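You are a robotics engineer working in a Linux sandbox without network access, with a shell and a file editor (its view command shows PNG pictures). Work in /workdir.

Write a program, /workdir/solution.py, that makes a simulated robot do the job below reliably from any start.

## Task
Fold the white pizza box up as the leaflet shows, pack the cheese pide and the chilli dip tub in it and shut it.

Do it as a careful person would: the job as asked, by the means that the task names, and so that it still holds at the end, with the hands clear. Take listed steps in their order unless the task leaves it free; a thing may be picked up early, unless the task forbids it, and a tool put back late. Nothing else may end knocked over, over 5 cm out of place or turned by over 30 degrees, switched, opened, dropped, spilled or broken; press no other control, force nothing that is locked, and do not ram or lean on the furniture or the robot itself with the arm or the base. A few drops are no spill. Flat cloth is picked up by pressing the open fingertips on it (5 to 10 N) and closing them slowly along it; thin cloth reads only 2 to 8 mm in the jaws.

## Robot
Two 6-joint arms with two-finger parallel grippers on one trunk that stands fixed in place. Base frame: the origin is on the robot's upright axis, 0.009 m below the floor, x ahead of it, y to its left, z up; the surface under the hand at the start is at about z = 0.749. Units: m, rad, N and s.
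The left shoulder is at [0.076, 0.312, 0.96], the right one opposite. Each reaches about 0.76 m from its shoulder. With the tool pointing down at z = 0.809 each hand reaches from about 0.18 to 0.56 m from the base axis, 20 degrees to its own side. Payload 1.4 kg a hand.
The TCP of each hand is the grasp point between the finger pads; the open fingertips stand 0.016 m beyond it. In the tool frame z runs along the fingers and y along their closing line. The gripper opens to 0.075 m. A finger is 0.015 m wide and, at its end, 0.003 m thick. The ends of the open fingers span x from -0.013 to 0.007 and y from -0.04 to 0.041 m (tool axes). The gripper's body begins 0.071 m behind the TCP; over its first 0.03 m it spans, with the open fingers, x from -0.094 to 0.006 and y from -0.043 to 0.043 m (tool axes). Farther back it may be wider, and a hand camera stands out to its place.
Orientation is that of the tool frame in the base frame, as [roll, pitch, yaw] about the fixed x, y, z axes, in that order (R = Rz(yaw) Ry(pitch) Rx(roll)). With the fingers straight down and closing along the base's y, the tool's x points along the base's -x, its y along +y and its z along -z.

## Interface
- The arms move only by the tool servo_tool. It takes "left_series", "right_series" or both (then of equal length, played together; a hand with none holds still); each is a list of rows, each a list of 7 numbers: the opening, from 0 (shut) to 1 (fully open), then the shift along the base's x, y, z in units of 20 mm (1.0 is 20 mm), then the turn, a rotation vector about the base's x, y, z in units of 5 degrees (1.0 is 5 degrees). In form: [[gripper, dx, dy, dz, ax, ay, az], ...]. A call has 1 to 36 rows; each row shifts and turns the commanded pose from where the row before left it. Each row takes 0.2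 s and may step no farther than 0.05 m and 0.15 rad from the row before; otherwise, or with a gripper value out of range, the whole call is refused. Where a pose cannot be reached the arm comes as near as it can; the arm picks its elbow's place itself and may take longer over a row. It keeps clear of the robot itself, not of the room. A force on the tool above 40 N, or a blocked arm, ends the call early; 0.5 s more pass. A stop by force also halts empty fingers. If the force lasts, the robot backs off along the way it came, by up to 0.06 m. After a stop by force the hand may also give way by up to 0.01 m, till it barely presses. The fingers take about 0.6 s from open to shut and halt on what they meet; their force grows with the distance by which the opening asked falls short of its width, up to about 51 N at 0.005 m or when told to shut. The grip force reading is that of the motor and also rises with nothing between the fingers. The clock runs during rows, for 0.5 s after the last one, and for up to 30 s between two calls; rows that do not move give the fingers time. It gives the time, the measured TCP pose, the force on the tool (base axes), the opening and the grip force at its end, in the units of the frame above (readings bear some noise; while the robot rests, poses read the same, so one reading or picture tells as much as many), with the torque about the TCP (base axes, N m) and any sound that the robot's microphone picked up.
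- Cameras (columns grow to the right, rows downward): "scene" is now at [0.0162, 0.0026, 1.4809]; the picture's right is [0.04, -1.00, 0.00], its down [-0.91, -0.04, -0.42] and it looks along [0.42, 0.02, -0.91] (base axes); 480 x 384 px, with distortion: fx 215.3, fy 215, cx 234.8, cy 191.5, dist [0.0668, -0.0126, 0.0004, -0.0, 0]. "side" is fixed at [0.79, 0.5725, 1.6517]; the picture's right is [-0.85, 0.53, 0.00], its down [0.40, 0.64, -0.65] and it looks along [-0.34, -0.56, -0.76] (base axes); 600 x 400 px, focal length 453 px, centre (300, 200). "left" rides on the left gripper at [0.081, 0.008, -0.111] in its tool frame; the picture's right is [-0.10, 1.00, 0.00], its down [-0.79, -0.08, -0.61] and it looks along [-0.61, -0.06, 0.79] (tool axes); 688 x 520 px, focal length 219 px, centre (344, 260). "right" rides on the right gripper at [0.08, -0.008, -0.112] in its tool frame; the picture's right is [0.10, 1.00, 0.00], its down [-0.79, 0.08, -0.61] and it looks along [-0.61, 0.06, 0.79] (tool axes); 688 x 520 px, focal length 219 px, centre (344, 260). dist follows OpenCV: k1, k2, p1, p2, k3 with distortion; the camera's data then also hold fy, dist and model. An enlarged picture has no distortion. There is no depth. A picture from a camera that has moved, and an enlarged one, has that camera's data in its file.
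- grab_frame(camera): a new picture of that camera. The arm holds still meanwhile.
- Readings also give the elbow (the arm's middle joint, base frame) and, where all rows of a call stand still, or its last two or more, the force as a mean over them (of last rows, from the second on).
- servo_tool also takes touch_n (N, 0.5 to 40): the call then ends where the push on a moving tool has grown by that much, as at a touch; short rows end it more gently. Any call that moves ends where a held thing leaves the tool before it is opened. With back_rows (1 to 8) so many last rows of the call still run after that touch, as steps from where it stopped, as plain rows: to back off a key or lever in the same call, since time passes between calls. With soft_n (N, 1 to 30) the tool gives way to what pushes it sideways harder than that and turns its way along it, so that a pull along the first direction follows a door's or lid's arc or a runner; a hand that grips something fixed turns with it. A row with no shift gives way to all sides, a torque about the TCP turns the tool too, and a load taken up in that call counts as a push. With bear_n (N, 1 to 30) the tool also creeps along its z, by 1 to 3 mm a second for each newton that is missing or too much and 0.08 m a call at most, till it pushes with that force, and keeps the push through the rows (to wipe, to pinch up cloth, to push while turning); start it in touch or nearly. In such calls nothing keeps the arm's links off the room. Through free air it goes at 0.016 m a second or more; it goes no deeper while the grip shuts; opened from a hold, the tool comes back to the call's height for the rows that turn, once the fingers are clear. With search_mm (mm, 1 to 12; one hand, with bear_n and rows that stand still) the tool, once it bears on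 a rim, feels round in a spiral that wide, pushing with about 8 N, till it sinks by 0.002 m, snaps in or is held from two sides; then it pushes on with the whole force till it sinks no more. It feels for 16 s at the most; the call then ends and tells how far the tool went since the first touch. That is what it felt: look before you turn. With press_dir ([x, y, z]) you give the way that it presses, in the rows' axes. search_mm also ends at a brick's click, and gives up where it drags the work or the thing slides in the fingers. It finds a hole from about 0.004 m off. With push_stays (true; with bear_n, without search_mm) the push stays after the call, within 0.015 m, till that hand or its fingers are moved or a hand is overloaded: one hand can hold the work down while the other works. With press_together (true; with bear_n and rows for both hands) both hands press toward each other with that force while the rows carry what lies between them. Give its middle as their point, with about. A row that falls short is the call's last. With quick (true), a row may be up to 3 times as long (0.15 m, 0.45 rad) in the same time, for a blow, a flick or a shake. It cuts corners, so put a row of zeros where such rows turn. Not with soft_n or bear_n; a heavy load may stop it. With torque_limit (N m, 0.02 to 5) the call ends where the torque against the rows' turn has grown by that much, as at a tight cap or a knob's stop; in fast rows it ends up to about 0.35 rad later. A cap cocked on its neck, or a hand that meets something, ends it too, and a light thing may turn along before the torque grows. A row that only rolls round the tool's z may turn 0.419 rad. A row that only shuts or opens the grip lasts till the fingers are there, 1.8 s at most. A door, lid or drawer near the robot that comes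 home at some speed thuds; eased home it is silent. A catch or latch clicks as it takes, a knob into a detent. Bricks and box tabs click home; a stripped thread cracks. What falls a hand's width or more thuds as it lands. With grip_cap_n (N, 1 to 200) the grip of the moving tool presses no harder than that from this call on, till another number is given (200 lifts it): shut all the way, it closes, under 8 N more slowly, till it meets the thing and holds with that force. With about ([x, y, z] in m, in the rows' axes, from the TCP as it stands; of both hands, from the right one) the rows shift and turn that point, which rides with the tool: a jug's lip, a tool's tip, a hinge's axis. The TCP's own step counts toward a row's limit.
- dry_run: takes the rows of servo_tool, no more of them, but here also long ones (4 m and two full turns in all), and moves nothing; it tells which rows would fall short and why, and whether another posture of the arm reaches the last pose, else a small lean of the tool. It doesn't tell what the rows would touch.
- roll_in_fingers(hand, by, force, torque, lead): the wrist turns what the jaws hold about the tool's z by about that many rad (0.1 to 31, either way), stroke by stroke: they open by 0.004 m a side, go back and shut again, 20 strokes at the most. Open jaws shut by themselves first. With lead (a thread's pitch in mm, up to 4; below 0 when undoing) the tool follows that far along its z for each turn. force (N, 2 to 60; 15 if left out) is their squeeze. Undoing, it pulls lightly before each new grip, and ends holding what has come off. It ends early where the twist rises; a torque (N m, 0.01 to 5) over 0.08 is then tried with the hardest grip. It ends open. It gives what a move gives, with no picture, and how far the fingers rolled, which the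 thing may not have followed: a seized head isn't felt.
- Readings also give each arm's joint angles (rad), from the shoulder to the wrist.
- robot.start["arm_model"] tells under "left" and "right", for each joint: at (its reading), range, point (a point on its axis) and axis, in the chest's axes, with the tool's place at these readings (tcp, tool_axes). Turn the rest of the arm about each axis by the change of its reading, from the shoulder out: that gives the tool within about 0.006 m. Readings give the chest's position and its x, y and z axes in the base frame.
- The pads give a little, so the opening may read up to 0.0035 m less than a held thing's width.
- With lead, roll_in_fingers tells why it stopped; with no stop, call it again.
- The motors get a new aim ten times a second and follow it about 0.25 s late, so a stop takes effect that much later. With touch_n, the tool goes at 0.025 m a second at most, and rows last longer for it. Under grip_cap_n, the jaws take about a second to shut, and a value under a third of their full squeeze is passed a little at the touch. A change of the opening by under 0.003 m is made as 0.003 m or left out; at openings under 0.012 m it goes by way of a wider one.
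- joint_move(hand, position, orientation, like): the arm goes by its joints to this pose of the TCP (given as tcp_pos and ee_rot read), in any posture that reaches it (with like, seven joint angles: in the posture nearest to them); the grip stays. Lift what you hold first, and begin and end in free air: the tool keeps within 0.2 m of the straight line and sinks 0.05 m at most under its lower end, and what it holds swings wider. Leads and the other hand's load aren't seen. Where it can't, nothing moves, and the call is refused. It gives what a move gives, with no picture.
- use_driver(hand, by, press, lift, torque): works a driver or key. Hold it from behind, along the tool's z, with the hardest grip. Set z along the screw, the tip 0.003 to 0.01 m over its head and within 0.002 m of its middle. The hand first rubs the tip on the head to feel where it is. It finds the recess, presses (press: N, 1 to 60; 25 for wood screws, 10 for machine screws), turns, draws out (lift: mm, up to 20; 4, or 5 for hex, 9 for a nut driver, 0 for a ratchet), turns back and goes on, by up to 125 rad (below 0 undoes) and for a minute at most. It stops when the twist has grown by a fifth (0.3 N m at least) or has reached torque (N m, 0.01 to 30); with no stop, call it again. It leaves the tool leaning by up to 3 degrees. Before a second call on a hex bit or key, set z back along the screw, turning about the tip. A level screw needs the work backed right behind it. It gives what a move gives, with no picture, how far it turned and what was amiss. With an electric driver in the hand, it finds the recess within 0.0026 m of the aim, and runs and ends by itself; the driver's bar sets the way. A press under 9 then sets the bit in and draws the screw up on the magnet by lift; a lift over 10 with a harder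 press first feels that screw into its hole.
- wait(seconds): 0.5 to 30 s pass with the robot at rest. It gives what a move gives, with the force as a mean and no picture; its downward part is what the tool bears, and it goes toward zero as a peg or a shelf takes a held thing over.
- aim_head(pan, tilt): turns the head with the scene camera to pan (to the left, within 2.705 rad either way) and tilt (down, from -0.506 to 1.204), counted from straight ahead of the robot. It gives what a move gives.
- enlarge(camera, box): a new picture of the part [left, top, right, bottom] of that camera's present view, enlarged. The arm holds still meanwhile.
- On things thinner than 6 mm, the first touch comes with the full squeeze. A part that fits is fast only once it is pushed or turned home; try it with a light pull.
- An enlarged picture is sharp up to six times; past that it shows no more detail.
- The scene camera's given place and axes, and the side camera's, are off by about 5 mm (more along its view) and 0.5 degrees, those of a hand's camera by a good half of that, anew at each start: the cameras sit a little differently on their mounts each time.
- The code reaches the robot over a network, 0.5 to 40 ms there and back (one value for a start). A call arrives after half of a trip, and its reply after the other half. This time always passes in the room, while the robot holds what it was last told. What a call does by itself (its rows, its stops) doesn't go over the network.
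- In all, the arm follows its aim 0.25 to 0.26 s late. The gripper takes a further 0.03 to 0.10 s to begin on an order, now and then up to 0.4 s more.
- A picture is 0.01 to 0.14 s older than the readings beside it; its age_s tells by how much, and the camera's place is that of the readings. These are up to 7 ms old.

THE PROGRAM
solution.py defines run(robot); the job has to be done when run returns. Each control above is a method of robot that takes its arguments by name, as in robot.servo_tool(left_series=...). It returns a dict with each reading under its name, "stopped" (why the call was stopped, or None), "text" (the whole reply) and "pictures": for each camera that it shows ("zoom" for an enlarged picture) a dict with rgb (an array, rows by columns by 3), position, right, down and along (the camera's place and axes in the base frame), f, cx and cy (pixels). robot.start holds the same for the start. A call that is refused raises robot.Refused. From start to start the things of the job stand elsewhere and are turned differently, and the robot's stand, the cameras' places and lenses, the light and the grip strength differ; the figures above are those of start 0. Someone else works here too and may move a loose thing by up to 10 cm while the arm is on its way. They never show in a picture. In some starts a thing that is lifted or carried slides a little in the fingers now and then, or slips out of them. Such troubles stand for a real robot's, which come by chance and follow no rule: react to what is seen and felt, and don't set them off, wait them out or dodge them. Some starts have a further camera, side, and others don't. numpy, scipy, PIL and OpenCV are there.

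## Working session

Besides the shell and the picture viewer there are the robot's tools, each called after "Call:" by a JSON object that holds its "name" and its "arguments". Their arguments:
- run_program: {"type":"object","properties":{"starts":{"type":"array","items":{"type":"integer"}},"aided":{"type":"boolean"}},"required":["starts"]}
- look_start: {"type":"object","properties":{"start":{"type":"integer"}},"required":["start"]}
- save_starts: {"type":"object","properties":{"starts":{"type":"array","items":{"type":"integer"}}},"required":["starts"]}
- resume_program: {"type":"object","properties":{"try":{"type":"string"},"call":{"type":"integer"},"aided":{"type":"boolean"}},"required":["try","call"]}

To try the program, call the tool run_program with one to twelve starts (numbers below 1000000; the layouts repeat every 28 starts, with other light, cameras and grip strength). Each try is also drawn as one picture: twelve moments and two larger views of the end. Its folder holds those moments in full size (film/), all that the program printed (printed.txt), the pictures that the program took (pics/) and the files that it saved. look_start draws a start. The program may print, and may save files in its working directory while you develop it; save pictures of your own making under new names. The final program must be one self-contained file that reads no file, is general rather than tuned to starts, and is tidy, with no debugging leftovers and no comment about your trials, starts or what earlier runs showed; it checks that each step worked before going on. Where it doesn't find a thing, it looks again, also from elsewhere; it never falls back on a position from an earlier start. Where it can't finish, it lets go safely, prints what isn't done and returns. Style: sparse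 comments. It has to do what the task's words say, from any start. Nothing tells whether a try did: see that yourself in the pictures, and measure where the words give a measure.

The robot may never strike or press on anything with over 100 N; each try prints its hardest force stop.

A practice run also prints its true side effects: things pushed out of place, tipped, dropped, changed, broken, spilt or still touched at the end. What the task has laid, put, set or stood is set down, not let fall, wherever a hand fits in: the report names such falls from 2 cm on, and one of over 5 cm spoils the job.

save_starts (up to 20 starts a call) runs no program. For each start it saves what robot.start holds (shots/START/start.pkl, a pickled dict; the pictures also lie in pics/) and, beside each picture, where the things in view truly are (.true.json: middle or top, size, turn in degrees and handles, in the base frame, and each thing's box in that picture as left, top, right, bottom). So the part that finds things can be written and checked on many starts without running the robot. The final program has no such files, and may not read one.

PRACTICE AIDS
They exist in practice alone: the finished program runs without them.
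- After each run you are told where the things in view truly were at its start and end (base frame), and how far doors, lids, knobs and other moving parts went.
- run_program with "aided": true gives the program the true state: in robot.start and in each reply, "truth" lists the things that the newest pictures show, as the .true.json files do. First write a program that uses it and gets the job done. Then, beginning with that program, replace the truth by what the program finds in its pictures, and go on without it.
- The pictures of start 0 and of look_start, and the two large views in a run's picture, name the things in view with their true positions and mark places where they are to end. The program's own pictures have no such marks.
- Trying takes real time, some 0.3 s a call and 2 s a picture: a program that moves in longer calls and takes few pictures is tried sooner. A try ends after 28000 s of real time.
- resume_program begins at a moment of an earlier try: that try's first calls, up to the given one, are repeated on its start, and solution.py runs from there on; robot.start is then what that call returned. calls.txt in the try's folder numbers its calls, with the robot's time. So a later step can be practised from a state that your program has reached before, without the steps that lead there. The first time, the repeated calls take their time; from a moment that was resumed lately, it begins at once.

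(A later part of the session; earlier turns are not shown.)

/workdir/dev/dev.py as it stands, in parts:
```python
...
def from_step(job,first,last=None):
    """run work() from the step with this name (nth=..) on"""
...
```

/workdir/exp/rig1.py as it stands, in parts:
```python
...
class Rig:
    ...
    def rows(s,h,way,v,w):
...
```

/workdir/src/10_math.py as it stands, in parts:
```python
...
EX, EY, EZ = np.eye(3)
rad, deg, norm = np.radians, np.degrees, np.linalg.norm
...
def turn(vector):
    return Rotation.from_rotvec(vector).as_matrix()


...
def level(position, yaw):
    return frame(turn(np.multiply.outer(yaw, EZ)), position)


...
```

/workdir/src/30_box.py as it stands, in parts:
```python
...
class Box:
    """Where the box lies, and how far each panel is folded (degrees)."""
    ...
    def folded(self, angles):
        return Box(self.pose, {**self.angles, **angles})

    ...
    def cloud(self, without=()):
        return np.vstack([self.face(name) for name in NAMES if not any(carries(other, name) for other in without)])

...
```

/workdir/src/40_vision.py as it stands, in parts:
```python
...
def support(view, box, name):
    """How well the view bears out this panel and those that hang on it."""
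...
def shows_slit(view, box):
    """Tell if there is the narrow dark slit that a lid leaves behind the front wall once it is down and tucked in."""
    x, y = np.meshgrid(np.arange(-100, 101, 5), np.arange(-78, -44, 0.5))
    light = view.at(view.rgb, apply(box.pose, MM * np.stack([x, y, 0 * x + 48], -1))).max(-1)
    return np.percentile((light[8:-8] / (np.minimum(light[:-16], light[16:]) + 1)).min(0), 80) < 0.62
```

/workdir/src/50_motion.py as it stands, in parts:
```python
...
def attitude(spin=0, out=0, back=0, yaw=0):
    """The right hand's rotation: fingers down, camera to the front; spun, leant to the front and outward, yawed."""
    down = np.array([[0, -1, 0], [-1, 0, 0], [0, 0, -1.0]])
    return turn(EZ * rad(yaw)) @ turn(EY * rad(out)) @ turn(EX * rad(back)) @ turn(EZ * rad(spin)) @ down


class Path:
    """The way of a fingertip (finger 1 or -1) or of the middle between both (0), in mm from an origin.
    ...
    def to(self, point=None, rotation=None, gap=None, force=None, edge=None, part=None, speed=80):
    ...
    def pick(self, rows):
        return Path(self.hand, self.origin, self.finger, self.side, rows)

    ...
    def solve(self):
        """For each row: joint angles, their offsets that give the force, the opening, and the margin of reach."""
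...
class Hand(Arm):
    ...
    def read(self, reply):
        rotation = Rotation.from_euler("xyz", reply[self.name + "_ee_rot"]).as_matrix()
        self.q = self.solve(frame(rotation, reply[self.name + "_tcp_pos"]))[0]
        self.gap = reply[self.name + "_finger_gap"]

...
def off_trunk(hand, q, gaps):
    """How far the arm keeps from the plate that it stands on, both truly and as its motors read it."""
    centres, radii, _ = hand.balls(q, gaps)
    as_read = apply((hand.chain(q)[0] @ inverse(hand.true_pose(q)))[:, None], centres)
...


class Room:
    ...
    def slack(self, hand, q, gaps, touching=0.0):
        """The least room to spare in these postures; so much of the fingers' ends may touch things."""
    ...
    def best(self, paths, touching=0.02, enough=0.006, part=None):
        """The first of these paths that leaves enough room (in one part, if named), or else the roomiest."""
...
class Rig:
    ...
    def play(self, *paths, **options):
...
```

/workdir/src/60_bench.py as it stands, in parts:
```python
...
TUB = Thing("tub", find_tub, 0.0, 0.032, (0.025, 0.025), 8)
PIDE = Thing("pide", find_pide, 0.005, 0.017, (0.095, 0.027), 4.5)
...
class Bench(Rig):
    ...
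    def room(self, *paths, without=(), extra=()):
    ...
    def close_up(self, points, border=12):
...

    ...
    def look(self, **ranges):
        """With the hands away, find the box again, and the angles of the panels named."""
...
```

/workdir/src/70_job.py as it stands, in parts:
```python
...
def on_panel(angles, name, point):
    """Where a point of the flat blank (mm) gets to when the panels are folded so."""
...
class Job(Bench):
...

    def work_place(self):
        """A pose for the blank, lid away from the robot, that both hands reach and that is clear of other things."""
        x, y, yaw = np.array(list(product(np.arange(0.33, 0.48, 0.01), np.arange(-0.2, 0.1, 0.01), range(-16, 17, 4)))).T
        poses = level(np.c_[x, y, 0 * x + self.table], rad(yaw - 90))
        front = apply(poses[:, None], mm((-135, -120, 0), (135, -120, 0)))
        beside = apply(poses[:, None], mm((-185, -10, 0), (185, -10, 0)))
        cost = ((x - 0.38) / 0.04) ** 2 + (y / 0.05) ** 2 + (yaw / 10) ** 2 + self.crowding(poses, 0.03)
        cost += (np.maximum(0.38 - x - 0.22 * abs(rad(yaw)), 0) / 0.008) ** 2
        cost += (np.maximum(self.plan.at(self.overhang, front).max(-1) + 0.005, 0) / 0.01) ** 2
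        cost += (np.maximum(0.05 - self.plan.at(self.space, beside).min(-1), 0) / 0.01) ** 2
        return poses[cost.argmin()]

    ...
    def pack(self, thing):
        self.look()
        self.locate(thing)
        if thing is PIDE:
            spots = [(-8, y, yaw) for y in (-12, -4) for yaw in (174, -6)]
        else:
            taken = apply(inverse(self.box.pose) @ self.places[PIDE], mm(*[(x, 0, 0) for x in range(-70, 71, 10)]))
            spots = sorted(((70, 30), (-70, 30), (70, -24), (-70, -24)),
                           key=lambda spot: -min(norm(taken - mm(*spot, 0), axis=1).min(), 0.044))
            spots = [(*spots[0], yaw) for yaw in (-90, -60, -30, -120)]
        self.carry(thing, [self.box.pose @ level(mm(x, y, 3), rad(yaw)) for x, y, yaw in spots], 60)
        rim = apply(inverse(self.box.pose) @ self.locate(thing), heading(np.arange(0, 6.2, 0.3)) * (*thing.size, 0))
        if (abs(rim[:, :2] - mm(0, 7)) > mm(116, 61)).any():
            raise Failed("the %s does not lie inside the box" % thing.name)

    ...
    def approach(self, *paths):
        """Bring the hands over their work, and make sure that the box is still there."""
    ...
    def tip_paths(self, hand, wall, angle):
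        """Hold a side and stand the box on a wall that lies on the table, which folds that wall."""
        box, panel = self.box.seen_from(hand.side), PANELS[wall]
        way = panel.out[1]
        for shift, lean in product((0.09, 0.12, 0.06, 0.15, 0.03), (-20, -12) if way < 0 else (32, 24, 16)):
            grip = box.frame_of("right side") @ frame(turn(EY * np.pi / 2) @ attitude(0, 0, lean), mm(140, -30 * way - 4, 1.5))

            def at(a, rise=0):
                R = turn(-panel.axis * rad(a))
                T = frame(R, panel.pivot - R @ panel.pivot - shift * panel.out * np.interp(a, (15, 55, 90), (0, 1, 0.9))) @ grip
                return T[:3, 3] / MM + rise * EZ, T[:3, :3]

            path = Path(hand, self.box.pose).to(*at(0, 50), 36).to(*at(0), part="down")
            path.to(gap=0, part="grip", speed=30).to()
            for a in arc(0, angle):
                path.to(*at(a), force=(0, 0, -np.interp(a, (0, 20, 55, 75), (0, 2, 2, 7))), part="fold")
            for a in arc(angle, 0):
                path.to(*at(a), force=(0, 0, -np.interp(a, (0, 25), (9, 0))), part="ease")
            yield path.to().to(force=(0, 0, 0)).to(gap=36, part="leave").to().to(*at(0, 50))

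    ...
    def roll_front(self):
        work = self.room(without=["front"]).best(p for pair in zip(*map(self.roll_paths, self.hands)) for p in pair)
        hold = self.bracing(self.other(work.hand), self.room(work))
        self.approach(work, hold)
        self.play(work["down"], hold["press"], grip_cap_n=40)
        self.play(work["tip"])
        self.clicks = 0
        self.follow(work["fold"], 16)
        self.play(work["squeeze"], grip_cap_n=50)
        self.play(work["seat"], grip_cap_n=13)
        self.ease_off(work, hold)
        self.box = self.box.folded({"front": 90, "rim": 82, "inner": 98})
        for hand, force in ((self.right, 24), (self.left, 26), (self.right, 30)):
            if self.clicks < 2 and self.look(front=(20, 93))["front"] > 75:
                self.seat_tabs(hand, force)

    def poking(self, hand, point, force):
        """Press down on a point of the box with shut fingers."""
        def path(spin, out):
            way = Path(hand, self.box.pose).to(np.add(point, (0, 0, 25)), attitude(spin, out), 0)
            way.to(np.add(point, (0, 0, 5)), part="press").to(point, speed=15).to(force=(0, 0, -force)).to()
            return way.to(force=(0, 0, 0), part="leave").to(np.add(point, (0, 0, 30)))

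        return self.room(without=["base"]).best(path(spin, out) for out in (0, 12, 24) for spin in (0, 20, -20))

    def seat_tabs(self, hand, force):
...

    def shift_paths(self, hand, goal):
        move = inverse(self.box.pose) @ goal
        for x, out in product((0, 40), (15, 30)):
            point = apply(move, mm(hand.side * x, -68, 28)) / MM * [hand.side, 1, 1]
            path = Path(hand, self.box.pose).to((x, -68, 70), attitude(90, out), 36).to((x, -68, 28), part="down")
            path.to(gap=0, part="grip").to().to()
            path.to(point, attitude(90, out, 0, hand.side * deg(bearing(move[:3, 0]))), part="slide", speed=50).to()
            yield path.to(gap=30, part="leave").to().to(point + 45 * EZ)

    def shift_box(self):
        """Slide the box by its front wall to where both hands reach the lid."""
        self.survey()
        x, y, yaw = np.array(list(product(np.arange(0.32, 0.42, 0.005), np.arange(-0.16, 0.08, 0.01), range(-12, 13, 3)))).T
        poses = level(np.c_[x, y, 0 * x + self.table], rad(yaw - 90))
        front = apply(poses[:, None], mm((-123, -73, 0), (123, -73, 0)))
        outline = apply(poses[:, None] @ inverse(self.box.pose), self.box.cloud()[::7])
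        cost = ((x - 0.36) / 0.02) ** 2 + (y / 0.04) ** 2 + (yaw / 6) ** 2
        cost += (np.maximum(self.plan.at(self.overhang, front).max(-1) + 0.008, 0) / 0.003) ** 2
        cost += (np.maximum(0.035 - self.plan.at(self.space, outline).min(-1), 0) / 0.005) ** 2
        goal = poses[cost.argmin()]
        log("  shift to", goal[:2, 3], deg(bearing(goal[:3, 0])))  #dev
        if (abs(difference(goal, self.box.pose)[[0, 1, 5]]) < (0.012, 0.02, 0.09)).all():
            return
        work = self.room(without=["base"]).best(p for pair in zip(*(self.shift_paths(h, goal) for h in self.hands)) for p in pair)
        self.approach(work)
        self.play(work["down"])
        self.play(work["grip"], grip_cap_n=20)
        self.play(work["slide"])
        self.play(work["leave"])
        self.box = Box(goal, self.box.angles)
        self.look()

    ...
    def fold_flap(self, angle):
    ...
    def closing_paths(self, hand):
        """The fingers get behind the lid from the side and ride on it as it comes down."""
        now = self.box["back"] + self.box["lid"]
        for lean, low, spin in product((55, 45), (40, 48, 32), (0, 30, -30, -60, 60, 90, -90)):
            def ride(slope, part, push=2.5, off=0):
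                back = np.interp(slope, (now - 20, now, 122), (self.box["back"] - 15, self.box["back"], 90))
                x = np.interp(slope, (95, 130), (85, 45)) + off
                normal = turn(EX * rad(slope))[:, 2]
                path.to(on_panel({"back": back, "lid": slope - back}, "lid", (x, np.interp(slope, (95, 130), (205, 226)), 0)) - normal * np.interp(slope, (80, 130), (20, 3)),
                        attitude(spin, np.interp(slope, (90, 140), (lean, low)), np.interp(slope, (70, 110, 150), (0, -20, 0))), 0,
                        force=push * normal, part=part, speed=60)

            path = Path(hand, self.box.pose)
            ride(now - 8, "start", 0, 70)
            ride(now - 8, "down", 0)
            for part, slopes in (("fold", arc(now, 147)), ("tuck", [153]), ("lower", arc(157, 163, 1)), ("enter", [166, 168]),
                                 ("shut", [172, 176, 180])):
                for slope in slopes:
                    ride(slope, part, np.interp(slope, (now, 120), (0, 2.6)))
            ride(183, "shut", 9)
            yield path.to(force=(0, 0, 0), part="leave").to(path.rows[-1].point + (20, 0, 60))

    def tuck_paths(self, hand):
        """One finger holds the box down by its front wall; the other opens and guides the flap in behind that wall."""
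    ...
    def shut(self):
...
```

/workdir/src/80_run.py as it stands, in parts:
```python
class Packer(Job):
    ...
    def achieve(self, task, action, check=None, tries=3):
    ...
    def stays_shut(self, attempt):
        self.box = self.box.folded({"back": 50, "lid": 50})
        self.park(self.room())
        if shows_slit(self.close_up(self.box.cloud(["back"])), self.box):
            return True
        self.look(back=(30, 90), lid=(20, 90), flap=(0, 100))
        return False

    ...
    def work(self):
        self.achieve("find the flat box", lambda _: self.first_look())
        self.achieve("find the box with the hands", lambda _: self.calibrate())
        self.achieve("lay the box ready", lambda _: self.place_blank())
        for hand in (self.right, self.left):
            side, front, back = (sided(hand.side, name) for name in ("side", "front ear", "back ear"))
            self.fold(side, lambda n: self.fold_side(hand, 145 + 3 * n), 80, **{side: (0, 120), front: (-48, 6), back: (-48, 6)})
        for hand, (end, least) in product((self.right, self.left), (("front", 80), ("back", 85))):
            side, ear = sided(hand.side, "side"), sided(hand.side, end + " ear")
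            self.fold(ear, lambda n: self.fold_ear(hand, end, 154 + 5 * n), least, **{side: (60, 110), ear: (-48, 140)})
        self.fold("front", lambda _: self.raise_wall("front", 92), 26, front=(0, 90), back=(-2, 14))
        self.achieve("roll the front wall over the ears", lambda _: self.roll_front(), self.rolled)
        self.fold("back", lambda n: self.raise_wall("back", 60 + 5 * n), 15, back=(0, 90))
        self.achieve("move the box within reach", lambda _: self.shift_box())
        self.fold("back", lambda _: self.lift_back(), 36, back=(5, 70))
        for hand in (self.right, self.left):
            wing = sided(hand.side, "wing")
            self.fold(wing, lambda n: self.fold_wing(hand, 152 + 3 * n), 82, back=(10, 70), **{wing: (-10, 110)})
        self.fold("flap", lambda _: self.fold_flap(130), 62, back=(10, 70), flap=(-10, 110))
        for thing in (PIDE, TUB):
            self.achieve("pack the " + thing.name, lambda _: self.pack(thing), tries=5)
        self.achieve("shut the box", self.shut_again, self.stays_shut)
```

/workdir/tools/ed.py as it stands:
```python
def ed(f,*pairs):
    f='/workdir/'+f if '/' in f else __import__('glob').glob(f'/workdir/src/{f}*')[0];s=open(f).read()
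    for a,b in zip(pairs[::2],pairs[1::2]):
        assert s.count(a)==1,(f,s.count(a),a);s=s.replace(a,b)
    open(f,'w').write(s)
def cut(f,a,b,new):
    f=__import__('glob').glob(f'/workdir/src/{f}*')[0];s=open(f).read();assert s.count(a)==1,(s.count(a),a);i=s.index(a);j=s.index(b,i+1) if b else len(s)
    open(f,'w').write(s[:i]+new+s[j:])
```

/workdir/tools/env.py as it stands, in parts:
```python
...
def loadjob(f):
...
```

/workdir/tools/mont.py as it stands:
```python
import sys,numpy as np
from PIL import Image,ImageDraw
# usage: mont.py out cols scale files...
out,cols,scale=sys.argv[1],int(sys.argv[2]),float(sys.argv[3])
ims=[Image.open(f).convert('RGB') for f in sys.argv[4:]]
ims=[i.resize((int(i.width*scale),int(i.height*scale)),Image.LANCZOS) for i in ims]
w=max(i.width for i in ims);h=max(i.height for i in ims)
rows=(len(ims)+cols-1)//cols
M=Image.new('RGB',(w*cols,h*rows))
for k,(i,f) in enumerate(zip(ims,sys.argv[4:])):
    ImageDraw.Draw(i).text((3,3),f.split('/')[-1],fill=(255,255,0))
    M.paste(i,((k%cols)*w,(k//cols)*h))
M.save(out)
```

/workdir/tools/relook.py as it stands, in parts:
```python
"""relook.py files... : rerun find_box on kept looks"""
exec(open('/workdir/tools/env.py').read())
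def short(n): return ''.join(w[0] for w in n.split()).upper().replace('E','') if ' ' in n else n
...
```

```bash
cd /workdir && tools/lg 'plan|sight|\.(leave|down|grip).*\) *(g[0-9]+)? *$' 170
```

```text
#### 050_start2
resume /workdir/runs/049_start2/cp251_536.pkl
 r.grip (119 25 27) e(-2 -1 7) F(0 0 -2) g2 RS=90 RB=83
 r.fold (126 15 102) e(5 1 4) F(-1 0 -7) g2 front=63 RS=92 box+[18 -9 64 1 63]
 r.ease (120 27 27) e(-1 1 7) F(0 -1 -1) g3 front=34 box+[-17 10 -61 -2 -62]
 r.leave (122 23 66) e(1 -3 -4) F(0 1 2) box+[ 0 0 -3 0 -1]
 look 262 393/446 [384. 9.] -94 [-3. -2.] front=35/34? RS=90/91? RF=95/92? RB=87/83? LS=86/86? LF=94/92? LB=91/92?
== CP 262 fold the front t 568 real 414
 l.down (19 -160 41) e(-1 3 2) F(-1 0 -1) r.press (121 9 4) e(-1 1 1) F(0 0 -20) g2 RS=90
 l.tip (18 -69 86) e(-2 3 3) F(0 2 -1) front=90 rim=6 inner=5
 l.fold (20 -59 17) e(0 -18 -4) F(0 -6 -6) rim=85 inner=78 RF=90 LS=90 LF=90 box+[-6 1 0 2 0]
 l.squeeze (29 -70 6) e(9 -6 -9) F(0 0 2) g9 rim=69 inner=111 box+[-1 0 2 0 1]
 l.seat (26 -68 6) e(6 -3 1) F(-2 0 -20) g9 rim=77 inner=103 box+[ 1 0 -2 0 -1]
 l.ease (21 -63 5) e(1 2 0) F(0 0 0) 
 look 297 308/364 [378. 9.] -93 [-4. -3.] front=93/90? rim=82/77? inner=98/102? RS=90/89? RF=95/90? RB=87/83? LS=86/89? LF=94/90? LB=91/91?
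 !! 301 heard: click, click
 r.press (38 -66 50) e(-2 -1 1) F(1 0 -24) rim=87 inner=92
 look 304 315/359 [378. 10.] -93 [-4. -2.] front=89/89? rim=90/87? inner=90/92? RS=89/89? RF=95/90? RB=87/83? LS=89/89? LF=94/90? LB=91/91?
== CP 304 roll the front wall over the ears t 638 real 535
 l.fold (118 -83 98) e(-4 30 -4) F(-1 -6 -7) g2 back=51 RB=86 box+[-82 0 58 -2 51]
 l.ease (124 -36 21) e(2 -2 1) F(-1 1 -2) g3 back=22 box+[ 81 3 -57 2 -51]
 look 315 321/357 [377. 13.] -93 [-3. -2.] front=90/89? rim=90/87? inner=90/92? back=22/22? RS=89/89? RF=95/90? RB=87/86? LS=89/90? LF=94/90? LB=91/91?
== CP 315 fold the back t 671 real 588
 found tub [ 452. -290.] 0 [-6. -2.] -175.0 0
 shift to [0.36 0. ] -89.99999999999999
 l.grip (1 -64 31) e(1 4 3) F(0 0 -1) g9 box+[ 4 0 -1 0 0]
 l.slide (-16 -81 31) e(1 3 3) F(-1 0 -1) g9 box+[-18 -14 1 2 0]
 look 326 337/359 [363. -1.] -90 [-3. -2.] front=90/89? rim=90/86? inner=90/93? back=22/22? RS=89/89? RF=95/90? RB=87/86? LS=89/90? LF=94/90? LB=91/91?
== CP 326 move the box within reach t 691 real 608
 r.fold (141 59 130) e(-2 -5 -1) F(0 -2 0) back=90 lid=9 RB=90 RW=5
 r.ease (144 196 74) e(1 -1 3) F(0 0 0) back=45 lid=1 RB=87 RW=2
 look 337 311/357 [363. -0.] -90 [-3. -2.] front=90/89? rim=90/86? inner=90/93? back=46/45? RS=89/89? RF=95/90? RB=87/87? LS=89/90? LF=94/90? LB=91/91?
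== CP 337 fold the back t 728 real 658
 l.grip (81 -63 24) e(1 5 2) F(-1 0 -12) g9 inner=94 box+[ 3 1 -1 0 0]
 r.grip (143 160 106) e(5 0 -3) F(-1 0 -1) g8 back=50 RW=9
 r.lift (145 57 135) e(8 -2 -3) F(-1 2 -2) g3 back=85 lid=7 RB=89 RW=30
 r.fold (91 77 133) e(-6 -8 -2) F(1 1 -1) g2 back=66 lid=20 flap=-10 RW=148
 r.ease (116 120 131) e(1 -2 2) F(0 0 -1) back=46 lid=13 flap=-1 RB=87 RW=88
 l.leave (81 -66 60) e(1 2 -2) F(0 0 1) rim=84
 look 351 303/354 [368. -1.] -90 [-2. -2.] front=90/89? rim=90/84? inner=90/94? back=41/46? lid=17/13? RS=89/89? RF=95/90? RB=87/87? RW=87/88? LS=89/90? LF=94/90? LB=91/9
== CP 351 fold the right wing t 782 real 753
 r.grip (80 -66 25) e(0 2 3) F(-1 0 -13) g9 box+[ 4 -1 0 0 0]
 l.grip (139 147 116) e(2 3 -2) F(0 0 0) g12 back=50
 l.lift (141 66 136) e(4 7 -2) F(0 -1 1) g4 lid=17 LW=24
 l.fold (93 83 134) e(-4 -2 -1) F(0 1 0) g2 back=66 lid=21 flap=-15 LW=149
 l.ease (114 124 131) e(-1 2 2) F(0 0 -1) back=46 lid=13 flap=-1 LW=89
 look 365 309/353 [369. -1.] -90 [-3. -2.] front=90/89? rim=90/84? inner=90/95? back=41/46? lid=17/13? RS=89/89? RF=95/90? RB=87/87? RW=87/88? LS=89/90? LF=94/90? LB=91/9
== CP 365 fold the left wing t 830 real 848
 l.grip (79 -62 24) e(-1 6 2) F(0 0 -10) g9 inner=97 box+[3 0 0 0 0]
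 r.grip (28 172 165) e(3 -1 4) F(0 1 -1) g2 back=42 lid=18 flap=43
 r.lift (28 165 165) e(3 0 3) F(0 1 -1) g2 flap=57
 r.fold (22 210 107) e(-3 1 13) F(2 3 3) g2 back=26 lid=10 flap=127 box+[5 3 2 2 1]
 r.ease (26 184 139) e(1 0 -1) F(0 -1 0) back=38 flap=75 box+[-1 0 -2 -1 -1]
 l.leave (82 -66 60) e(2 2 -2) F(0 0 1) rim=83
 look 380 260/290 [378. 1.] -90 [-2. -2.] front=90/89? rim=90/83? inner=90/96? back=31/38? lid=17/11? flap=74/75? RS=89/89? RF=95/90? RB=87/87? RW=87/88? LS=89/90? LF=94/
== CP 380 fold the flap t 879 real 918
 look 381 251/290 [378. 1.] -90 [-2. -2.] front=90/89? rim=90/83? inner=90/96? back=31/38? lid=17/11? flap=74/75? RS=89/89? RF=95/90? RB=87/87? RW=87/88? LS=89/90? LF=94/
 found pide [394. 390.] 105 [-3. -7.] -73.0 0
 found pide [398. 391.] 105 [ 1. -5.] -73.0 0
 l.lift (394 389 777) e(0 -1 -3) F(0 0 1) g48 
 l.carry (377 8 823) e(4 -1 -1) F(0 0 1) g48 
 l.lower (378 7 763) e(4 -2 3) F(0 0 -1) g48 
 found pide [374. 8.] 86 [-7. -3.] -94.0 0
== CP 396 pack the pide t 911 real 950
 look 397 247/290 [377. 1.] -90 [-3. -2.] front=90/89? rim=90/83? inner=90/96? back=31/38? lid=17/11? flap=74/75? RS=89/89? RF=95/90? RB=87/87? RW=87/88? LS=89/90? LF=94/
 found tub [ 452. -290.] 0 [-6. -2.] -175.0 0
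 found tub [ 452. -290.] 0 [-6. -2.] -175.0 0
 r.lift (448 -290 778) e(-4 0 -5) F(0 0 2) g48 
 r.carry (408 -69 833) e(0 -1 1) F(0 0 0) g48 
 r.lower (412 -68 776) e(4 1 8) F(0 0 -3) g47 
 r.leave (407 -72 831) e(-1 -3 -4) F(0 0 1) RB=85 box+[ 3 -3 0 0 0]
 found tub [418. -68.] 0 [-1. -2.] -116.0 0
== CP 412 pack the tub t 938 real 979
 why 0 left arm -45 tuck h99
 why 5 left arm -11 tuck h76
 why 10 left arm -44 tuck h99
 why 15 left arm -58 tuck h250
 why 20 left arm -26 tuck h76
 why 25 left arm -52 tuck h250
ERROR Failed('no way for the hand within reach') [('shut', 1607), ('best', 723)]
 look 417 202/281 [381. -1.] -90 [-2. -2.] front=90/89? rim=90/83? inner=90/96? back=91/37? lid=91/11? flap=70/75? RS=89/89? RF=95/90? RB=87/85? RW=87/88? LS=89/90? LF=94
AGAIN shut the box
 r.fold (51 -32 102) e(6 -14 -8) F(0 0 0) 
 l.tuck (49 -65 49) e(-1 4 0) F(0 0 -11) g11 r.tuck (53 -39 89) e(8 -15 -11) F(-1 0 -1) 
 l.lower (48 -66 49) e(-2 3 0) F(0 -1 -8) g10 r.lower (53 -41 75) e(8 -9 -8) F(-1 0 -2) 
 l.enter (49 -65 50) e(-1 4 1) F(1 -2 -8) r.enter (53 -43 68) e(8 -8 -6) F(-2 0 -2) 
 l.shut (50 -64 50) e(0 6 1) F(0 -3 -7) box+[ 3 1 0 -1 0]
 r.shut (70 -50 15) e(25 -12 -31) F(0 0 -1) 
 look 433 239/228 [384. -0.] -90 [-2. -2.] front=90/89? rim=90/83? inner=90/96? back=94/38? lid=88/11? flap=78/75? RS=89/89? RF=95/90? RB=87/85? RW=87/88? LS=89/90? LF=94
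AGAIN shut the box
 r.fold (51 -33 100) e(6 -15 -10) F(0 0 0) 
 l.tuck (51 -80 47) e(1 -11 -2) F(0 2 -12) r.tuck (53 -38 87) e(8 -14 -13) F(-1 0 0) 
 l.lower (49 -81 45) e(-1 -12 -4) F(0 1 -10) r.lower (52 -41 75) e(7 -9 -8) F(-1 0 -2) 
 l.enter (48 -76 46) e(-2 -7 -3) F(0 0 -9) r.enter (52 -42 66) e(7 -7 -7) F(-1 0 -1) 
 l.shut (49 -68 49) e(-1 2 0) F(0 -2 -8) 
 r.shut (70 -51 14) e(25 -13 -31) F(0 0 -1) 
 look 449 196/281 [382. -0.] -91 [-5. -2.] front=90/89? rim=90/83? inner=90/96? back=91/38? lid=91/11? flap=72/75? RS=89/89? RF=95/90? RB=87/85? RW=87/88? LS=89/90? LF=94
AGAIN shut the box
ERROR Failed('it did not work in 3 tries') [('from_step', 1809), ('work', 1703), ('<lambda>', 1809), ('ach', 1808), ('achieve', 1653)]
```

```bash
cd /workdir && grep plan runs/047_start25/log.txt; sed -n '/pack the pide/,$p' runs/050_start2/log.txt | grep plan | tr '\n' ' '; cat > /tmp/t.py <<'E'
exec(open('/workdir/tools/env.py').read())
job=loadjob('runs/050_start2/cp412*');b0=job.box;job.clutter=np.zeros((1,3));job.places={}
def sl(room,p,touching=.02):
    q,push,g,m=p.pick(p.rows[::-2]).solve()
    return min(.1*(m.min()-.06),off_trunk(p.hand,q+push,g).min(),room.slack(p.hand,q,g,touching))*1000
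C=list(product((55, 45), (40, 48, 32), (0, 30, -30, -60, 60, 90, -90)));K=list(product((37, 32, 28), (15, 24, 6), (0, 25, 50)))
for x,y,yaw in((.35,-.04,-6),(.36,0,0),(.38,0,0),(.40,0,0),(.38,-.08,0),(.38,.05,0),(.42,-.03,0)):
    job.box=Box(level(np.r_[x,y,job.table],rad(yaw-90)),b0.angles);room=job.room(without=['back']);out=[]
    for c,p in zip(C,job.closing_paths(job.right)):
        s=sl(room,p)
        if s>0:
            r2=job.room(p,without=['base']);t=[sl(r2,k) for k in job.tuck_paths(job.left)];i=next((i for i,v in enumerate(t) if v>3),np.argmax(t))
            if t[i]>-3: out.append(f"{c}:{s:.0f}/{K[i]}:{t[i]:.0f}".replace(' ',''))
    print(x,y,yaw,*out)
E
python3 /tmp/t.py
```

```text
    plan right 17 #0
    plan left 10 #11
    plan right 3 #14     plan right 12 #5     plan right 22 #0     plan left 15 #2     plan right 22 #0     plan left 17 #2 0.35 -0.04 -6 (55,40,0):12/(32,15,50):9 (55,40,30):23/(32,15,50):9 (55,40,-30):13/(32,15,25):5 (55,40,-60):10/(32,15,50):8 (55,40,60):21/(32,24,50):9 (55,48,0):11/(32,15,25):6 (55,48,30):22/(32,15,25):4 (55,48,-30):4/(32,15,25):7 (55,48,-60):1/(32,15,50):9 (55,48,60):20/(32,15,50):9 (55,48,90):19/(32,24,50):4 (55,32,0):14/(32,15,50):9 (55,32,30):24/(32,15,50):9 (55,32,-30):22/(32,15,50):9 (55,32,-60):20/(32,24,50):4 (45,40,0):12/(32,15,50):9 (45,40,30):23/(32,15,50):9 (45,40,-30):13/(32,15,25):5 (45,40,-60):10/(32,15,50):8 (45,40,60):21/(32,24,50):9 (45,48,0):11/(32,15,25):6 (45,48,30):22/(32,15,25):4 (45,48,-30):4/(32,15,25):7 (45,48,-60):1/(32,15,50):9 (45,48,60):20/(32,15,50):9 (45,48,90):19/(32,24,50):4 (45,32,0):14/(32,15,50):9 (45,32,30):22/(32,15,50):9 (45,32,-30):22/(32,15,50):9 (45,32,-60):20/(32,24,50):4
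0.36 0 0 (55,40,30):5/(32,15,50):17 (55,40,-30):2/(32,15,25):5 (55,40,-60):10/(32,15,50):8 (55,40,60):15/(32,24,50):11 (55,48,30):5/(32,15,25):5 (55,48,-30):2/(32,15,25):8 (55,48,-60):1/(32,15,50):17 (55,48,60):16/(32,15,50):10 (55,48,90):19/(32,24,50):4 (55,32,30):5/(32,15,50):10 (55,32,-30):2/(32,15,50):15 (55,32,-60):20/(32,24,50):4 (45,40,30):2/(32,15,50):17 (45,40,-30):3/(32,15,25):5 (45,40,-60):10/(32,15,50):8 (45,40,60):12/(32,24,50):11 (45,48,30):2/(32,15,25):5 (45,48,-30):3/(32,15,25):8 (45,48,-60):1/(32,15,50):17 (45,48,60):13/(32,15,50):10 (45,48,90):19/(32,24,50):4 (45,32,30):2/(32,15,50):10 (45,32,-30):3/(32,15,50):15 (45,32,-60):20/(32,24,50):4
0.38 0 0 (55,48,90):12/(37,24,50):4 (45,48,90):10/(37,24,50):4
0.4 0 0 (55,48,90):2/(37,24,50):4
0.38 -0.08 0 (45,40,-90):2/(37,24,50):10 (45,48,-90):1/(37,15,50):13
0.38 0.05 0 (55,40,-60):6/(37,15,50):10 (55,40,60):5/(37,24,50):11 (55,48,-60):1/(37,15,50):14 (55,48,60):5/(37,15,50):10 (55,48,90):19/(37,24,50):4 (55,32,-60):6/(37,24,50):6 (45,40,-60):3/(37,15,50):10 (45,48,-60):1/(37,15,50):14 (45,48,90):15/(37,24,50):4 (45,32,-60):3/(37,24,50):6
0.42 -0.03 0
```

```bash
cd /workdir && cat > /tmp/t2.py <<'E'
exec(open('/workdir/tools/env.py').read())
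job=loadjob('runs/050_start2/cp412*');b0=job.box;job.clutter=np.zeros((1,3));job.places={}
print(job.right.limits.T)
job.box=Box(level(np.r_[.38,0,job.table],rad(-90)),b0.angles)
p=next(job.closing_paths(job.right));q,push,g,m=p.solve()
for r,qq,mm_ in list(zip(p.rows,q,m))[::3]: print(r.part,np.round(r.point),qq.round(2),round(mm_,2))
E
python3 /tmp/t2.py; grep -E "r\.(down|fold|tuck|lower|enter|shut)" runs/047_start25/log.txt | sed 's/  */ /g'
```

```text
[[-2.583 -1.536  0.035 -1.536  0.035 -2.059]
 [ 3.019  2.059  3.054  1.536  3.107  2.059]]
start [155. 194.  61.] [-0.01  1.51  0.24  1.34  2.51  0.04] -0.32
down [120. 194.  61.] [-0.07  1.51  0.24  1.25  2.51 -0.08] -0.23
down [ 85. 194.  61.] [-0.14  1.51  0.24  1.16  2.5  -0.18] -0.17
fold [ 85. 180.  83.] [-0.14  1.31  0.56  1.03  2.5  -0.19] 0.0
fold [ 85. 163. 102.] [-0.15  1.15  0.81  0.94  2.5  -0.2 ] 0.22
fold [ 85. 143. 117.] [-0.15  1.08  0.89  1.    2.5  -0.15] 0.3
fold [ 85. 119. 128.] [-0.16  1.11  0.8   1.21  2.52 -0.03] 0.2
fold [ 81.  90. 135.] [-0.19  1.11  0.77  1.37  2.48  0.05] 0.13
fold [ 69.  59. 141.] [-0.25  1.09  0.79  1.47  2.43  0.07] 0.04
fold [ 56.  28. 140.] [-0.3   0.8   1.27  1.09  2.38 -0.12] 0.41
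fold [ 45.   2. 131.] [-0.36  0.61  1.59  0.79  2.3  -0.3 ] 0.71
fold [ 45. -13. 116.] [-0.4   0.49  1.82  0.55  2.22 -0.42] 0.89
lower [ 45. -28.  93.] [-0.42  0.43  2.    0.34  2.18 -0.48] 0.92
lower [ 45. -30.  88.] [-0.42  0.44  2.02  0.31  2.18 -0.49] 0.92
lower [ 45. -32.  83.] [-0.42  0.45  2.03  0.29  2.18 -0.49] 0.92
shut [ 45. -36.  66.] [-0.43  0.48  2.07  0.22  2.18 -0.5 ] 0.93
shut [ 45. -38.  48.] [-0.43  0.52  2.1   0.14  2.18 -0.5 ] 0.93
leave [ 45. -38.  45.] [-0.43  0.53  2.1   0.13  2.18 -0.5 ] 0.93
leave [ 60. -38.  90.] [-0.39  0.4   2.07  0.33  2.19 -0.45] 0.91
 r.down (85 190 63) e(0 0 -4) F(0 0 0) l.press (45 -67 50) e(-5 2 1) F(0 -1 -10) 
 r.fold (47 -23 106) e(2 -5 -4) F(0 0 -1) back=91 lid=60
 l.tuck (46 -66 49) e(-4 3 0) F(0 0 -11) r.tuck (41 -14 106) e(-4 10 5) F(0 -2 -4) back=85 lid=64 flap=105
 l.lower (45 -69 50) e(-5 0 1) F(1 0 -10) r.lower (42 -22 90) e(-3 10 7) F(-2 -1 -5) lid=74 RB=89
 l.enter (46 -67 50) e(-4 2 1) F(2 -1 -8) g7 r.enter (43 -27 78) e(-2 8 4) F(-1 -1 -4) lid=79 flap=99
 r.shut (48 -37 44) e(3 2 -1) F(-1 1 -9) back=90 lid=92 flap=88
```

```bash
cd /workdir && cat > /tmp/e.py <<'E'
exec(open('tools/ed.py').read())
cut('70','        for lean, low, spin in product((55, 45)','            path = Path(hand, self.box.pose)\n            ride(','''        for spin, tilt in product((0, 30), (0, 7, 14, 22, 30)):
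            def ride(slope, part, push=2.5, off=0):
                back = np.interp(slope, (now - 20, now, 122), (self.box["back"] - 15, self.box["back"], 90))
                spot = np.interp(slope, (95, 130), (85, 45)) + off, np.interp(slope, (50, 95, 130), (185, 205, 226)), 0
                normal = turn(EX * rad(slope))[:, 2]
                point = on_panel({"back": back, "lid": slope - back}, "lid", spot) - normal * np.interp(slope, (80, 130), (20, 3))
                leans = np.interp(slope, (90, 140), (55, 40)), np.interp(slope, (70, 110, 150), (tilt, tilt - 20, 0))
                path.to(point, attitude(spin, *leans), 0, force=push * normal, part=part, speed=60)

''')
ed('70','now = self.box["back"] + self.box["lid"]','now = min(self.box["back"] + self.box["lid"], 118)',
'''product((37, 32, 28), (15, 24, 6), (0, 25, 50))''','''product((32, 28, 24), (15, 24, 6), (25, 50))''',
'''((70, 30), (-70, 30), (70, -24), (-70, -24))''','''((70, 24), (70, 30), (-70, 26), (70, -24), (-70, -24))''','.min(), 0.044)','.min(), 0.042)',
'for yaw in (-90, -60, -30, -120)]','for yaw in (-90, 90, -70, -110, -50)]','for yaw in (174, -6)','for yaw in (173, -7)',
'def shift_box(self):','def shift_box(self, leeway=1):','< (0.012, 0.02, 0.09)).all()','< leeway * np.array([0.012, 0.02, 0.07])).all()')
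cut('80','        if shows_slit(self.close_up','    def work','''        view = self.close_up(self.box.folded({"back": 25, "lid": 10}).cloud())
        if shows_slit(view, self.box):
            return True
        boxes = (self.box.folded({"back": back, "lid": lid}) for back in range(25, 91, 5) for lid in range(back - 35, back + 11, 5))
        self.box = max(boxes, key=lambda box: support(view, box, "back"))
        self.look(back=(self.box["back"] - 12, self.box["back"] + 12), flap=(20, 100))
        return False

    def shut_again(self, attempt):
        if self.box["back"] + self.box["lid"] > 150:
            return self.press_down(self.right, (30, -40, 46), 12)
        if self.box["flap"] < 60:
            self.fold_flap(130)
            self.look(back=(10, 70), flap=(-10, 110))
        self.shut()

''')
ed('80','''        for thing in (PIDE, TUB):''','''        self.achieve("move the box within reach", lambda _: self.shift_box(2.5))
        for thing in (PIDE, TUB):''')
cut('70','    def poking','    def shift_paths','''    def press_down(self, hand, point, force):
        """Press on a point of the box with shut fingers."""
        def path(spin, out):
            way = Path(hand, self.box.pose).to(np.add(point, (0, 0, 40)), attitude(spin, out), 0)
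            way.to(np.add(point, (0, 0, 5)), part="press").to(point, speed=15).to(force=(0, 0, -force)).to()
            return way.to(force=(0, 0, 0), part="leave").to(np.add(point, (0, 0, 40)))

        work = self.room(without=["base"]).best(path(spin, out) for out in (0, 12, 24) for spin in (0, 20, -20))
        self.approach(work)
        self.play(work["press"])
        self.play(work["leave"])

''')
ed('70','self.seat_tabs(hand, force)','self.press_down(hand, (40, -65, 49), force)')
E
python3 /tmp/e.py; cat > /tmp/t2.py <<'E'
exec(open('/workdir/tools/env.py').read())
job=loadjob('runs/050_start2/cp412*');b0=job.box;job.clutter=np.zeros((1,3));job.places={}
log=lambda *a:print(*a[1:],end=' | ')
for x,y,yaw in((.33,0,0),(.35,-.04,-6),(.36,0,0),(.38,0,0),(.40,0,0),(.38,-.08,0),(.38,.05,0),(.42,-.03,0),(.38,0,10),(.38,0,-10),(.35,-.12,10)):
    job.box=Box(level(np.r_[x,y,job.table],rad(yaw-90)),b0.angles);print('\n',x,y,yaw,end=': ')
    try:
        w=job.room(without=['back']).best(job.closing_paths(job.right));job.room(w,without=['base']).best(job.tuck_paths(job.left))
    except Failed: pass
E
python3 /tmp/t2.py;  tools/build <<'E'
def script(job,resumed):
    from_step(job,'pack the tub')
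E
```

```text
 0.33 0 0: right 23 #5 | 0 left plate -1 leave h99 arm -1 tuck h76 | 3 left plate -3 leave h99 | 6 left plate -1 leave h99 arm -1 tuck h76 | 9 left plate -3 leave h99 | 12 left plate -1 leave h99 arm -1 tuck h76 | 15 left plate -3 leave h99 | 
 0.35 -0.04 -6: right 12 #0 | left 9 #1 | 
 0.36 0 0: right 12 #0 | left 17 #1 | 
 0.38 0 0: right 22 #1 | left 19 #1 | 
 0.4 0 0: right 15 #1 | left 19 #1 | 
 0.38 -0.08 0: right 11 #1 | left 18 #1 | 
 0.38 0.05 0: right 22 #1 | left 19 #1 | 
 0.42 -0.03 0: right 22 #2 | left 19 #1 | 
 0.38 0 10: right 10 #2 | left 19 #1 | 
 0.38 0 -10: right 22 #0 | left 19 #1 | 
 0.35 -0.12 10: right 8 #2 | left 3 #11 | 
```

Call:
{"name": "resume_program", "arguments": {"try": "050_start2", "call": 396, "aided": true}}

```text
start 2: the program ran to its end; ended at 988 s after 36 calls; force stops 0; side effects: none; picture: runs/051_start2/film.png
truly, at the start (base frame, m): white pizza box middle [0.384, 0.061, 0.748], turned -103.0 degrees; cheese pide middle [0.397, 0.396, 0.764], turned -73.0 degrees; white pizza box inside top [0.385, 0.061, 0.75], turned -103.0 degrees; chilli dip tub middle [0.461, -0.186, 0.763], turned -146.0 degrees; white pizza box right front ear middle [0.258, -0.058, 0.748], turned to -0.0 degrees (shut 90.0, open 0.0); white pizza box right side middle [0.352, -0.08, 0.748], turned to 0.0 degrees (shut 90.0, open 0.0); white pizza box front wall middle [0.292, 0.082, 0.748], turned to -0.0 degrees (shut 90.0, open 0.0); white pizza box wall top middle [0.267, 0.087, 0.748], turned to -0.0 degrees (shut 90.0, open 0.0); white pizza box inner wall middle [0.242, 0.093, 0.748], turned to -0.0 degrees (shut 90.0, open 0.0); white pizza box right back ear middle [0.444, -0.1, 0.748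], turned to 0.0 degrees (shut 90.0, open 0.0); white pizza box back wall middle [0.476, 0.04, 0.748], turned to -0.0 degrees (shut 90.0, open 0.0); pide board middle [0.397, 0.396, 0.75], turned -161.0 degrees; white pizza box right lid wing middle [0.536, -0.111, 0.748], turned to 0.0 degrees (shut 90.0, open 0.0); white pizza box left front ear middle [0.321, 0.223, 0.748], turned to -0.0 degrees (shut 90.0, open 0.0); white pizza box left side middle [0.415, 0.202, 0.748], turned to 0.0 degrees (shut 90.0, open 0.0); white pizza box lid middle [0.563, 0.021, 0.748], turned to -0.0 degrees (shut 90.0, open 0.0)
truly, at the end (base frame, m): white pizza box middle [0.308, 0.088, 0.748], turned -104.0 degrees; cheese pide middle [0.313, 0.096, 0.761], turned -108.0 degrees; white pizza box inside top [0.309, 0.087, 0.75], turned -104.0 degrees; chilli dip tub middle [0.324, -0.015, 0.766], turned 177.0 degrees; pide board middle [0.397, 0.396, 0.75], turned -161.0 degrees; white pizza box left front ear middle [0.263, 0.194, 0.771], turned to 89.6 degrees (shut 90.0, open 0.0); white pizza box left side middle [0.336, 0.206, 0.771], turned to 89.5 degrees (shut 90.0, open 0.0); white pizza box left lid wing middle [0.459, 0.172, 0.847], turned to 88.9 degrees (shut 90.0, open 0.0); white pizza box left back ear middle [0.396, 0.165, 0.771], turned to 90.9 degrees (shut 90.0, open 0.0); white pizza box wall top middle [0.241, 0.104, 0.794], turned to 82.9 degrees (shut 90.0, open 0.0)
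truly, parts that move: white pizza box right front ear turns from 90 (shut) to 0 (open) degrees: -0 at the start, -0 to 105.3 on the way, 89.6 at the end; white pizza box right side turns from 90 (shut) to 0 (open) degrees: 0 at the start, 0 to 92.4 on the way, 89.7 at the end; white pizza box front wall turns from 90 (shut) to 0 (open) degrees: -0 at the start, -0 to 91.2 on the way, 89.4 at the end; white pizza box wall top turns from 90 (shut) to 0 (open) degrees: -0 at the start, -0 to 92.6 on the way, 82.9 at the end; white pizza box inner wall turns from 90 (shut) to 0 (open) degrees: -0 at the start, -0 to 111.3 on the way, 96.1 at the end; white pizza box right back ear turns from 90 (shut) to 0 (open) degrees: 0 at the start, 0 to 90.1 on the way, 86.7 at the end; white pizza box back wall turns from 90 (shut) to 0 (open) degrees: -0 at the start, -1.5 to 90.5 on the way, 43.9 at the end; white pizza box right lid wing turns from 90 (shut) to 0 (open) degrees: 0 at the start, 0 to 147.6 on the way, 88.1 at the end
```

```bash
cd /workdir && tools/lg 'sight|\.(leave|down|grip).*\) *(g[0-9]+)? *$' 150
```

```text
#### 051_start2
resume /workdir/runs/050_start2/cp396_911.pkl
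 look 397 247/290 [378. 1.] -90 [-2. -2.] front=90 rim=90 inner=90 back=31 lid=17 flap=74 RS=89 RF=95 RB=87 RW=87 LS=89 LF=94 LB=91 LW=89
 found tub [ 452. -290.] 0 [-6. -2.] -175.0 0
 plan right 6 #35
 found tub [ 452. -290.] 0 [-6. -2.] -175.0 0
 r.lift (447 -289 779) e(-5 1 -5) F(0 0 2) g48 
 r.carry (407 -70 832) e(-1 -1 1) F(0 0 -1) g46 box+[-6 30 0 0 0]
 r.lower (409 -68 805) e(1 1 37) F(4 3 -16) g46 box+[ 0 -3 0 0 0]
 found tub [412. -68.] 0 [-2. -2.] -168.0 0
== CP 412 pack the tub t 936 real 548
 plan right 22 #1
 plan left 19 #1
 r.fold (54 -28 102) e(9 -11 -8) F(-2 0 -2) back=60 lid=16 box+[-67 55 0 -15 0]
 l.tuck (74 -93 26) e(24 -24 -23) F(0 0 -1) r.tuck (53 -38 89) e(8 -14 -11) F(0 0 0) back=44 lid=13
 l.lower (77 -98 23) e(27 -29 -26) F(0 0 0) r.lower (52 -42 75) e(7 -10 -7) F(-1 0 -1) 
 l.enter (75 -95 21) e(25 -26 -28) F(1 -1 -2) r.enter (52 -43 66) e(7 -8 -7) F(-1 0 -1) 
 l.shut (80 -104 18) e(30 -34 -31) F(0 -1 2) 
 r.shut (52 -41 48) e(7 -3 3) F(-4 1 -11) 
 r.leave (65 -40 102) e(0 -2 -3) F(1 0 1) box+[1 2 0 0 0]
```

```bash
cd /workdir && ls runs/051_start2/pics | grep png | tr '\n' ' '; sed -n '397,432p' runs/051_start2/calls.txt | tr '\n' ';'; tail -4 runs/051_start2/log.txt | cut -c1-200; sed -n 5,12p runs/051_start2/log.txt
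```

```text
454_zoom.png 455_zoom.png 456_scene.png 457_zoom.png 460_right.png 469_scene.png 470_zoom.png 473_left.png 485_zoom.png 486_zoom.png 487_scene.png 488_zoom.png 489_scene.png 490_zoom.png 397 911.1 s enlarge;398 911.3 s grab_frame;399 911.4 s enlarge;400 914.9 s servo_tool;401 915.9 s wait;402 915.9 s grab_frame;403 917.7 s servo_tool;404 920.3 s servo_tool;405 922.3 s wait;406 923.4 s servo_tool;407 927.1 s servo_tool;408 929.5 s servo_tool;409 932.0 s servo_tool;410 936.5 s servo_tool;411 936.5 s grab_frame;412 936.6 s enlarge;413 944.0 s servo_tool;414 945.0 s wait;415 945.0 s grab_frame;416 947.2 s servo_tool;417 953.4 s servo_tool;418 955.9 s servo_tool;419 960.4 s servo_tool;420 962.0 s servo_tool;421 963.5 s servo_tool;422 965.0 s servo_tool;423 973.5 s wait;424 975.3 s servo_tool;425 977.6 s servo_tool;426 983.1 s servo_tool;427 983.1 s enlarge;428 984.2 s enlarge;429 985.9 s grab_frame;430 986.2 s enlarge;431 987.8 s grab_frame;432 988.1 s enlarge;     r.shut (52 -41 48) e(7 -3 3) F(-4 1 -11) 
     r.leave (65 -40 102) e(0 -2 -3) F(1 0 1)  box+[1 2 0 0 0]
     l.leave (87 -92 75) e(-3 3 0) F(0 -1 2) 
ERROR Failed('the box is not in sight') [('from_step', 1813), ('work', 1707), ('<lambda>', 1813), ('ach', 1812), ('achieve', 1644), ('stays_shut', 1674), ('look', 927)]
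   found tub [ 452. -290.] 0 [-6. -2.] -175.0 0
     r.down (453 -290 772) e(1 0 4) F(0 0 -2) 
     r.grip (451 -289 770) e(-1 1 2) F(0 0 -1) g48 
     r.lift (447 -289 779) e(-5 1 -5) F(0 0 2) g48 
     r.carry (407 -70 832) e(-1 -1 1) F(0 0 -1) g46  box+[-6 30  0  0  0]
     r.lower (409 -68 805) e(1 1 37) F(4 3 -16) g46  box+[ 0 -3  0  0  0]
     r.leave (404 -67 832) e(-4 1 -3) F(0 -1 1) 
   found tub [412. -68.] 0 [-2. -2.] -168.0 0
```

```bash
cd /workdir/runs/051_start2 && python3 ../../tools/mont.py /workdir/pics/m0.png 3 0.8 pics/455_zoom.png pics/460_right.png pics/469_scene.png pics/470_zoom.png pics/473_left.png pics/487_scene.png
```

```text
(no output)
```

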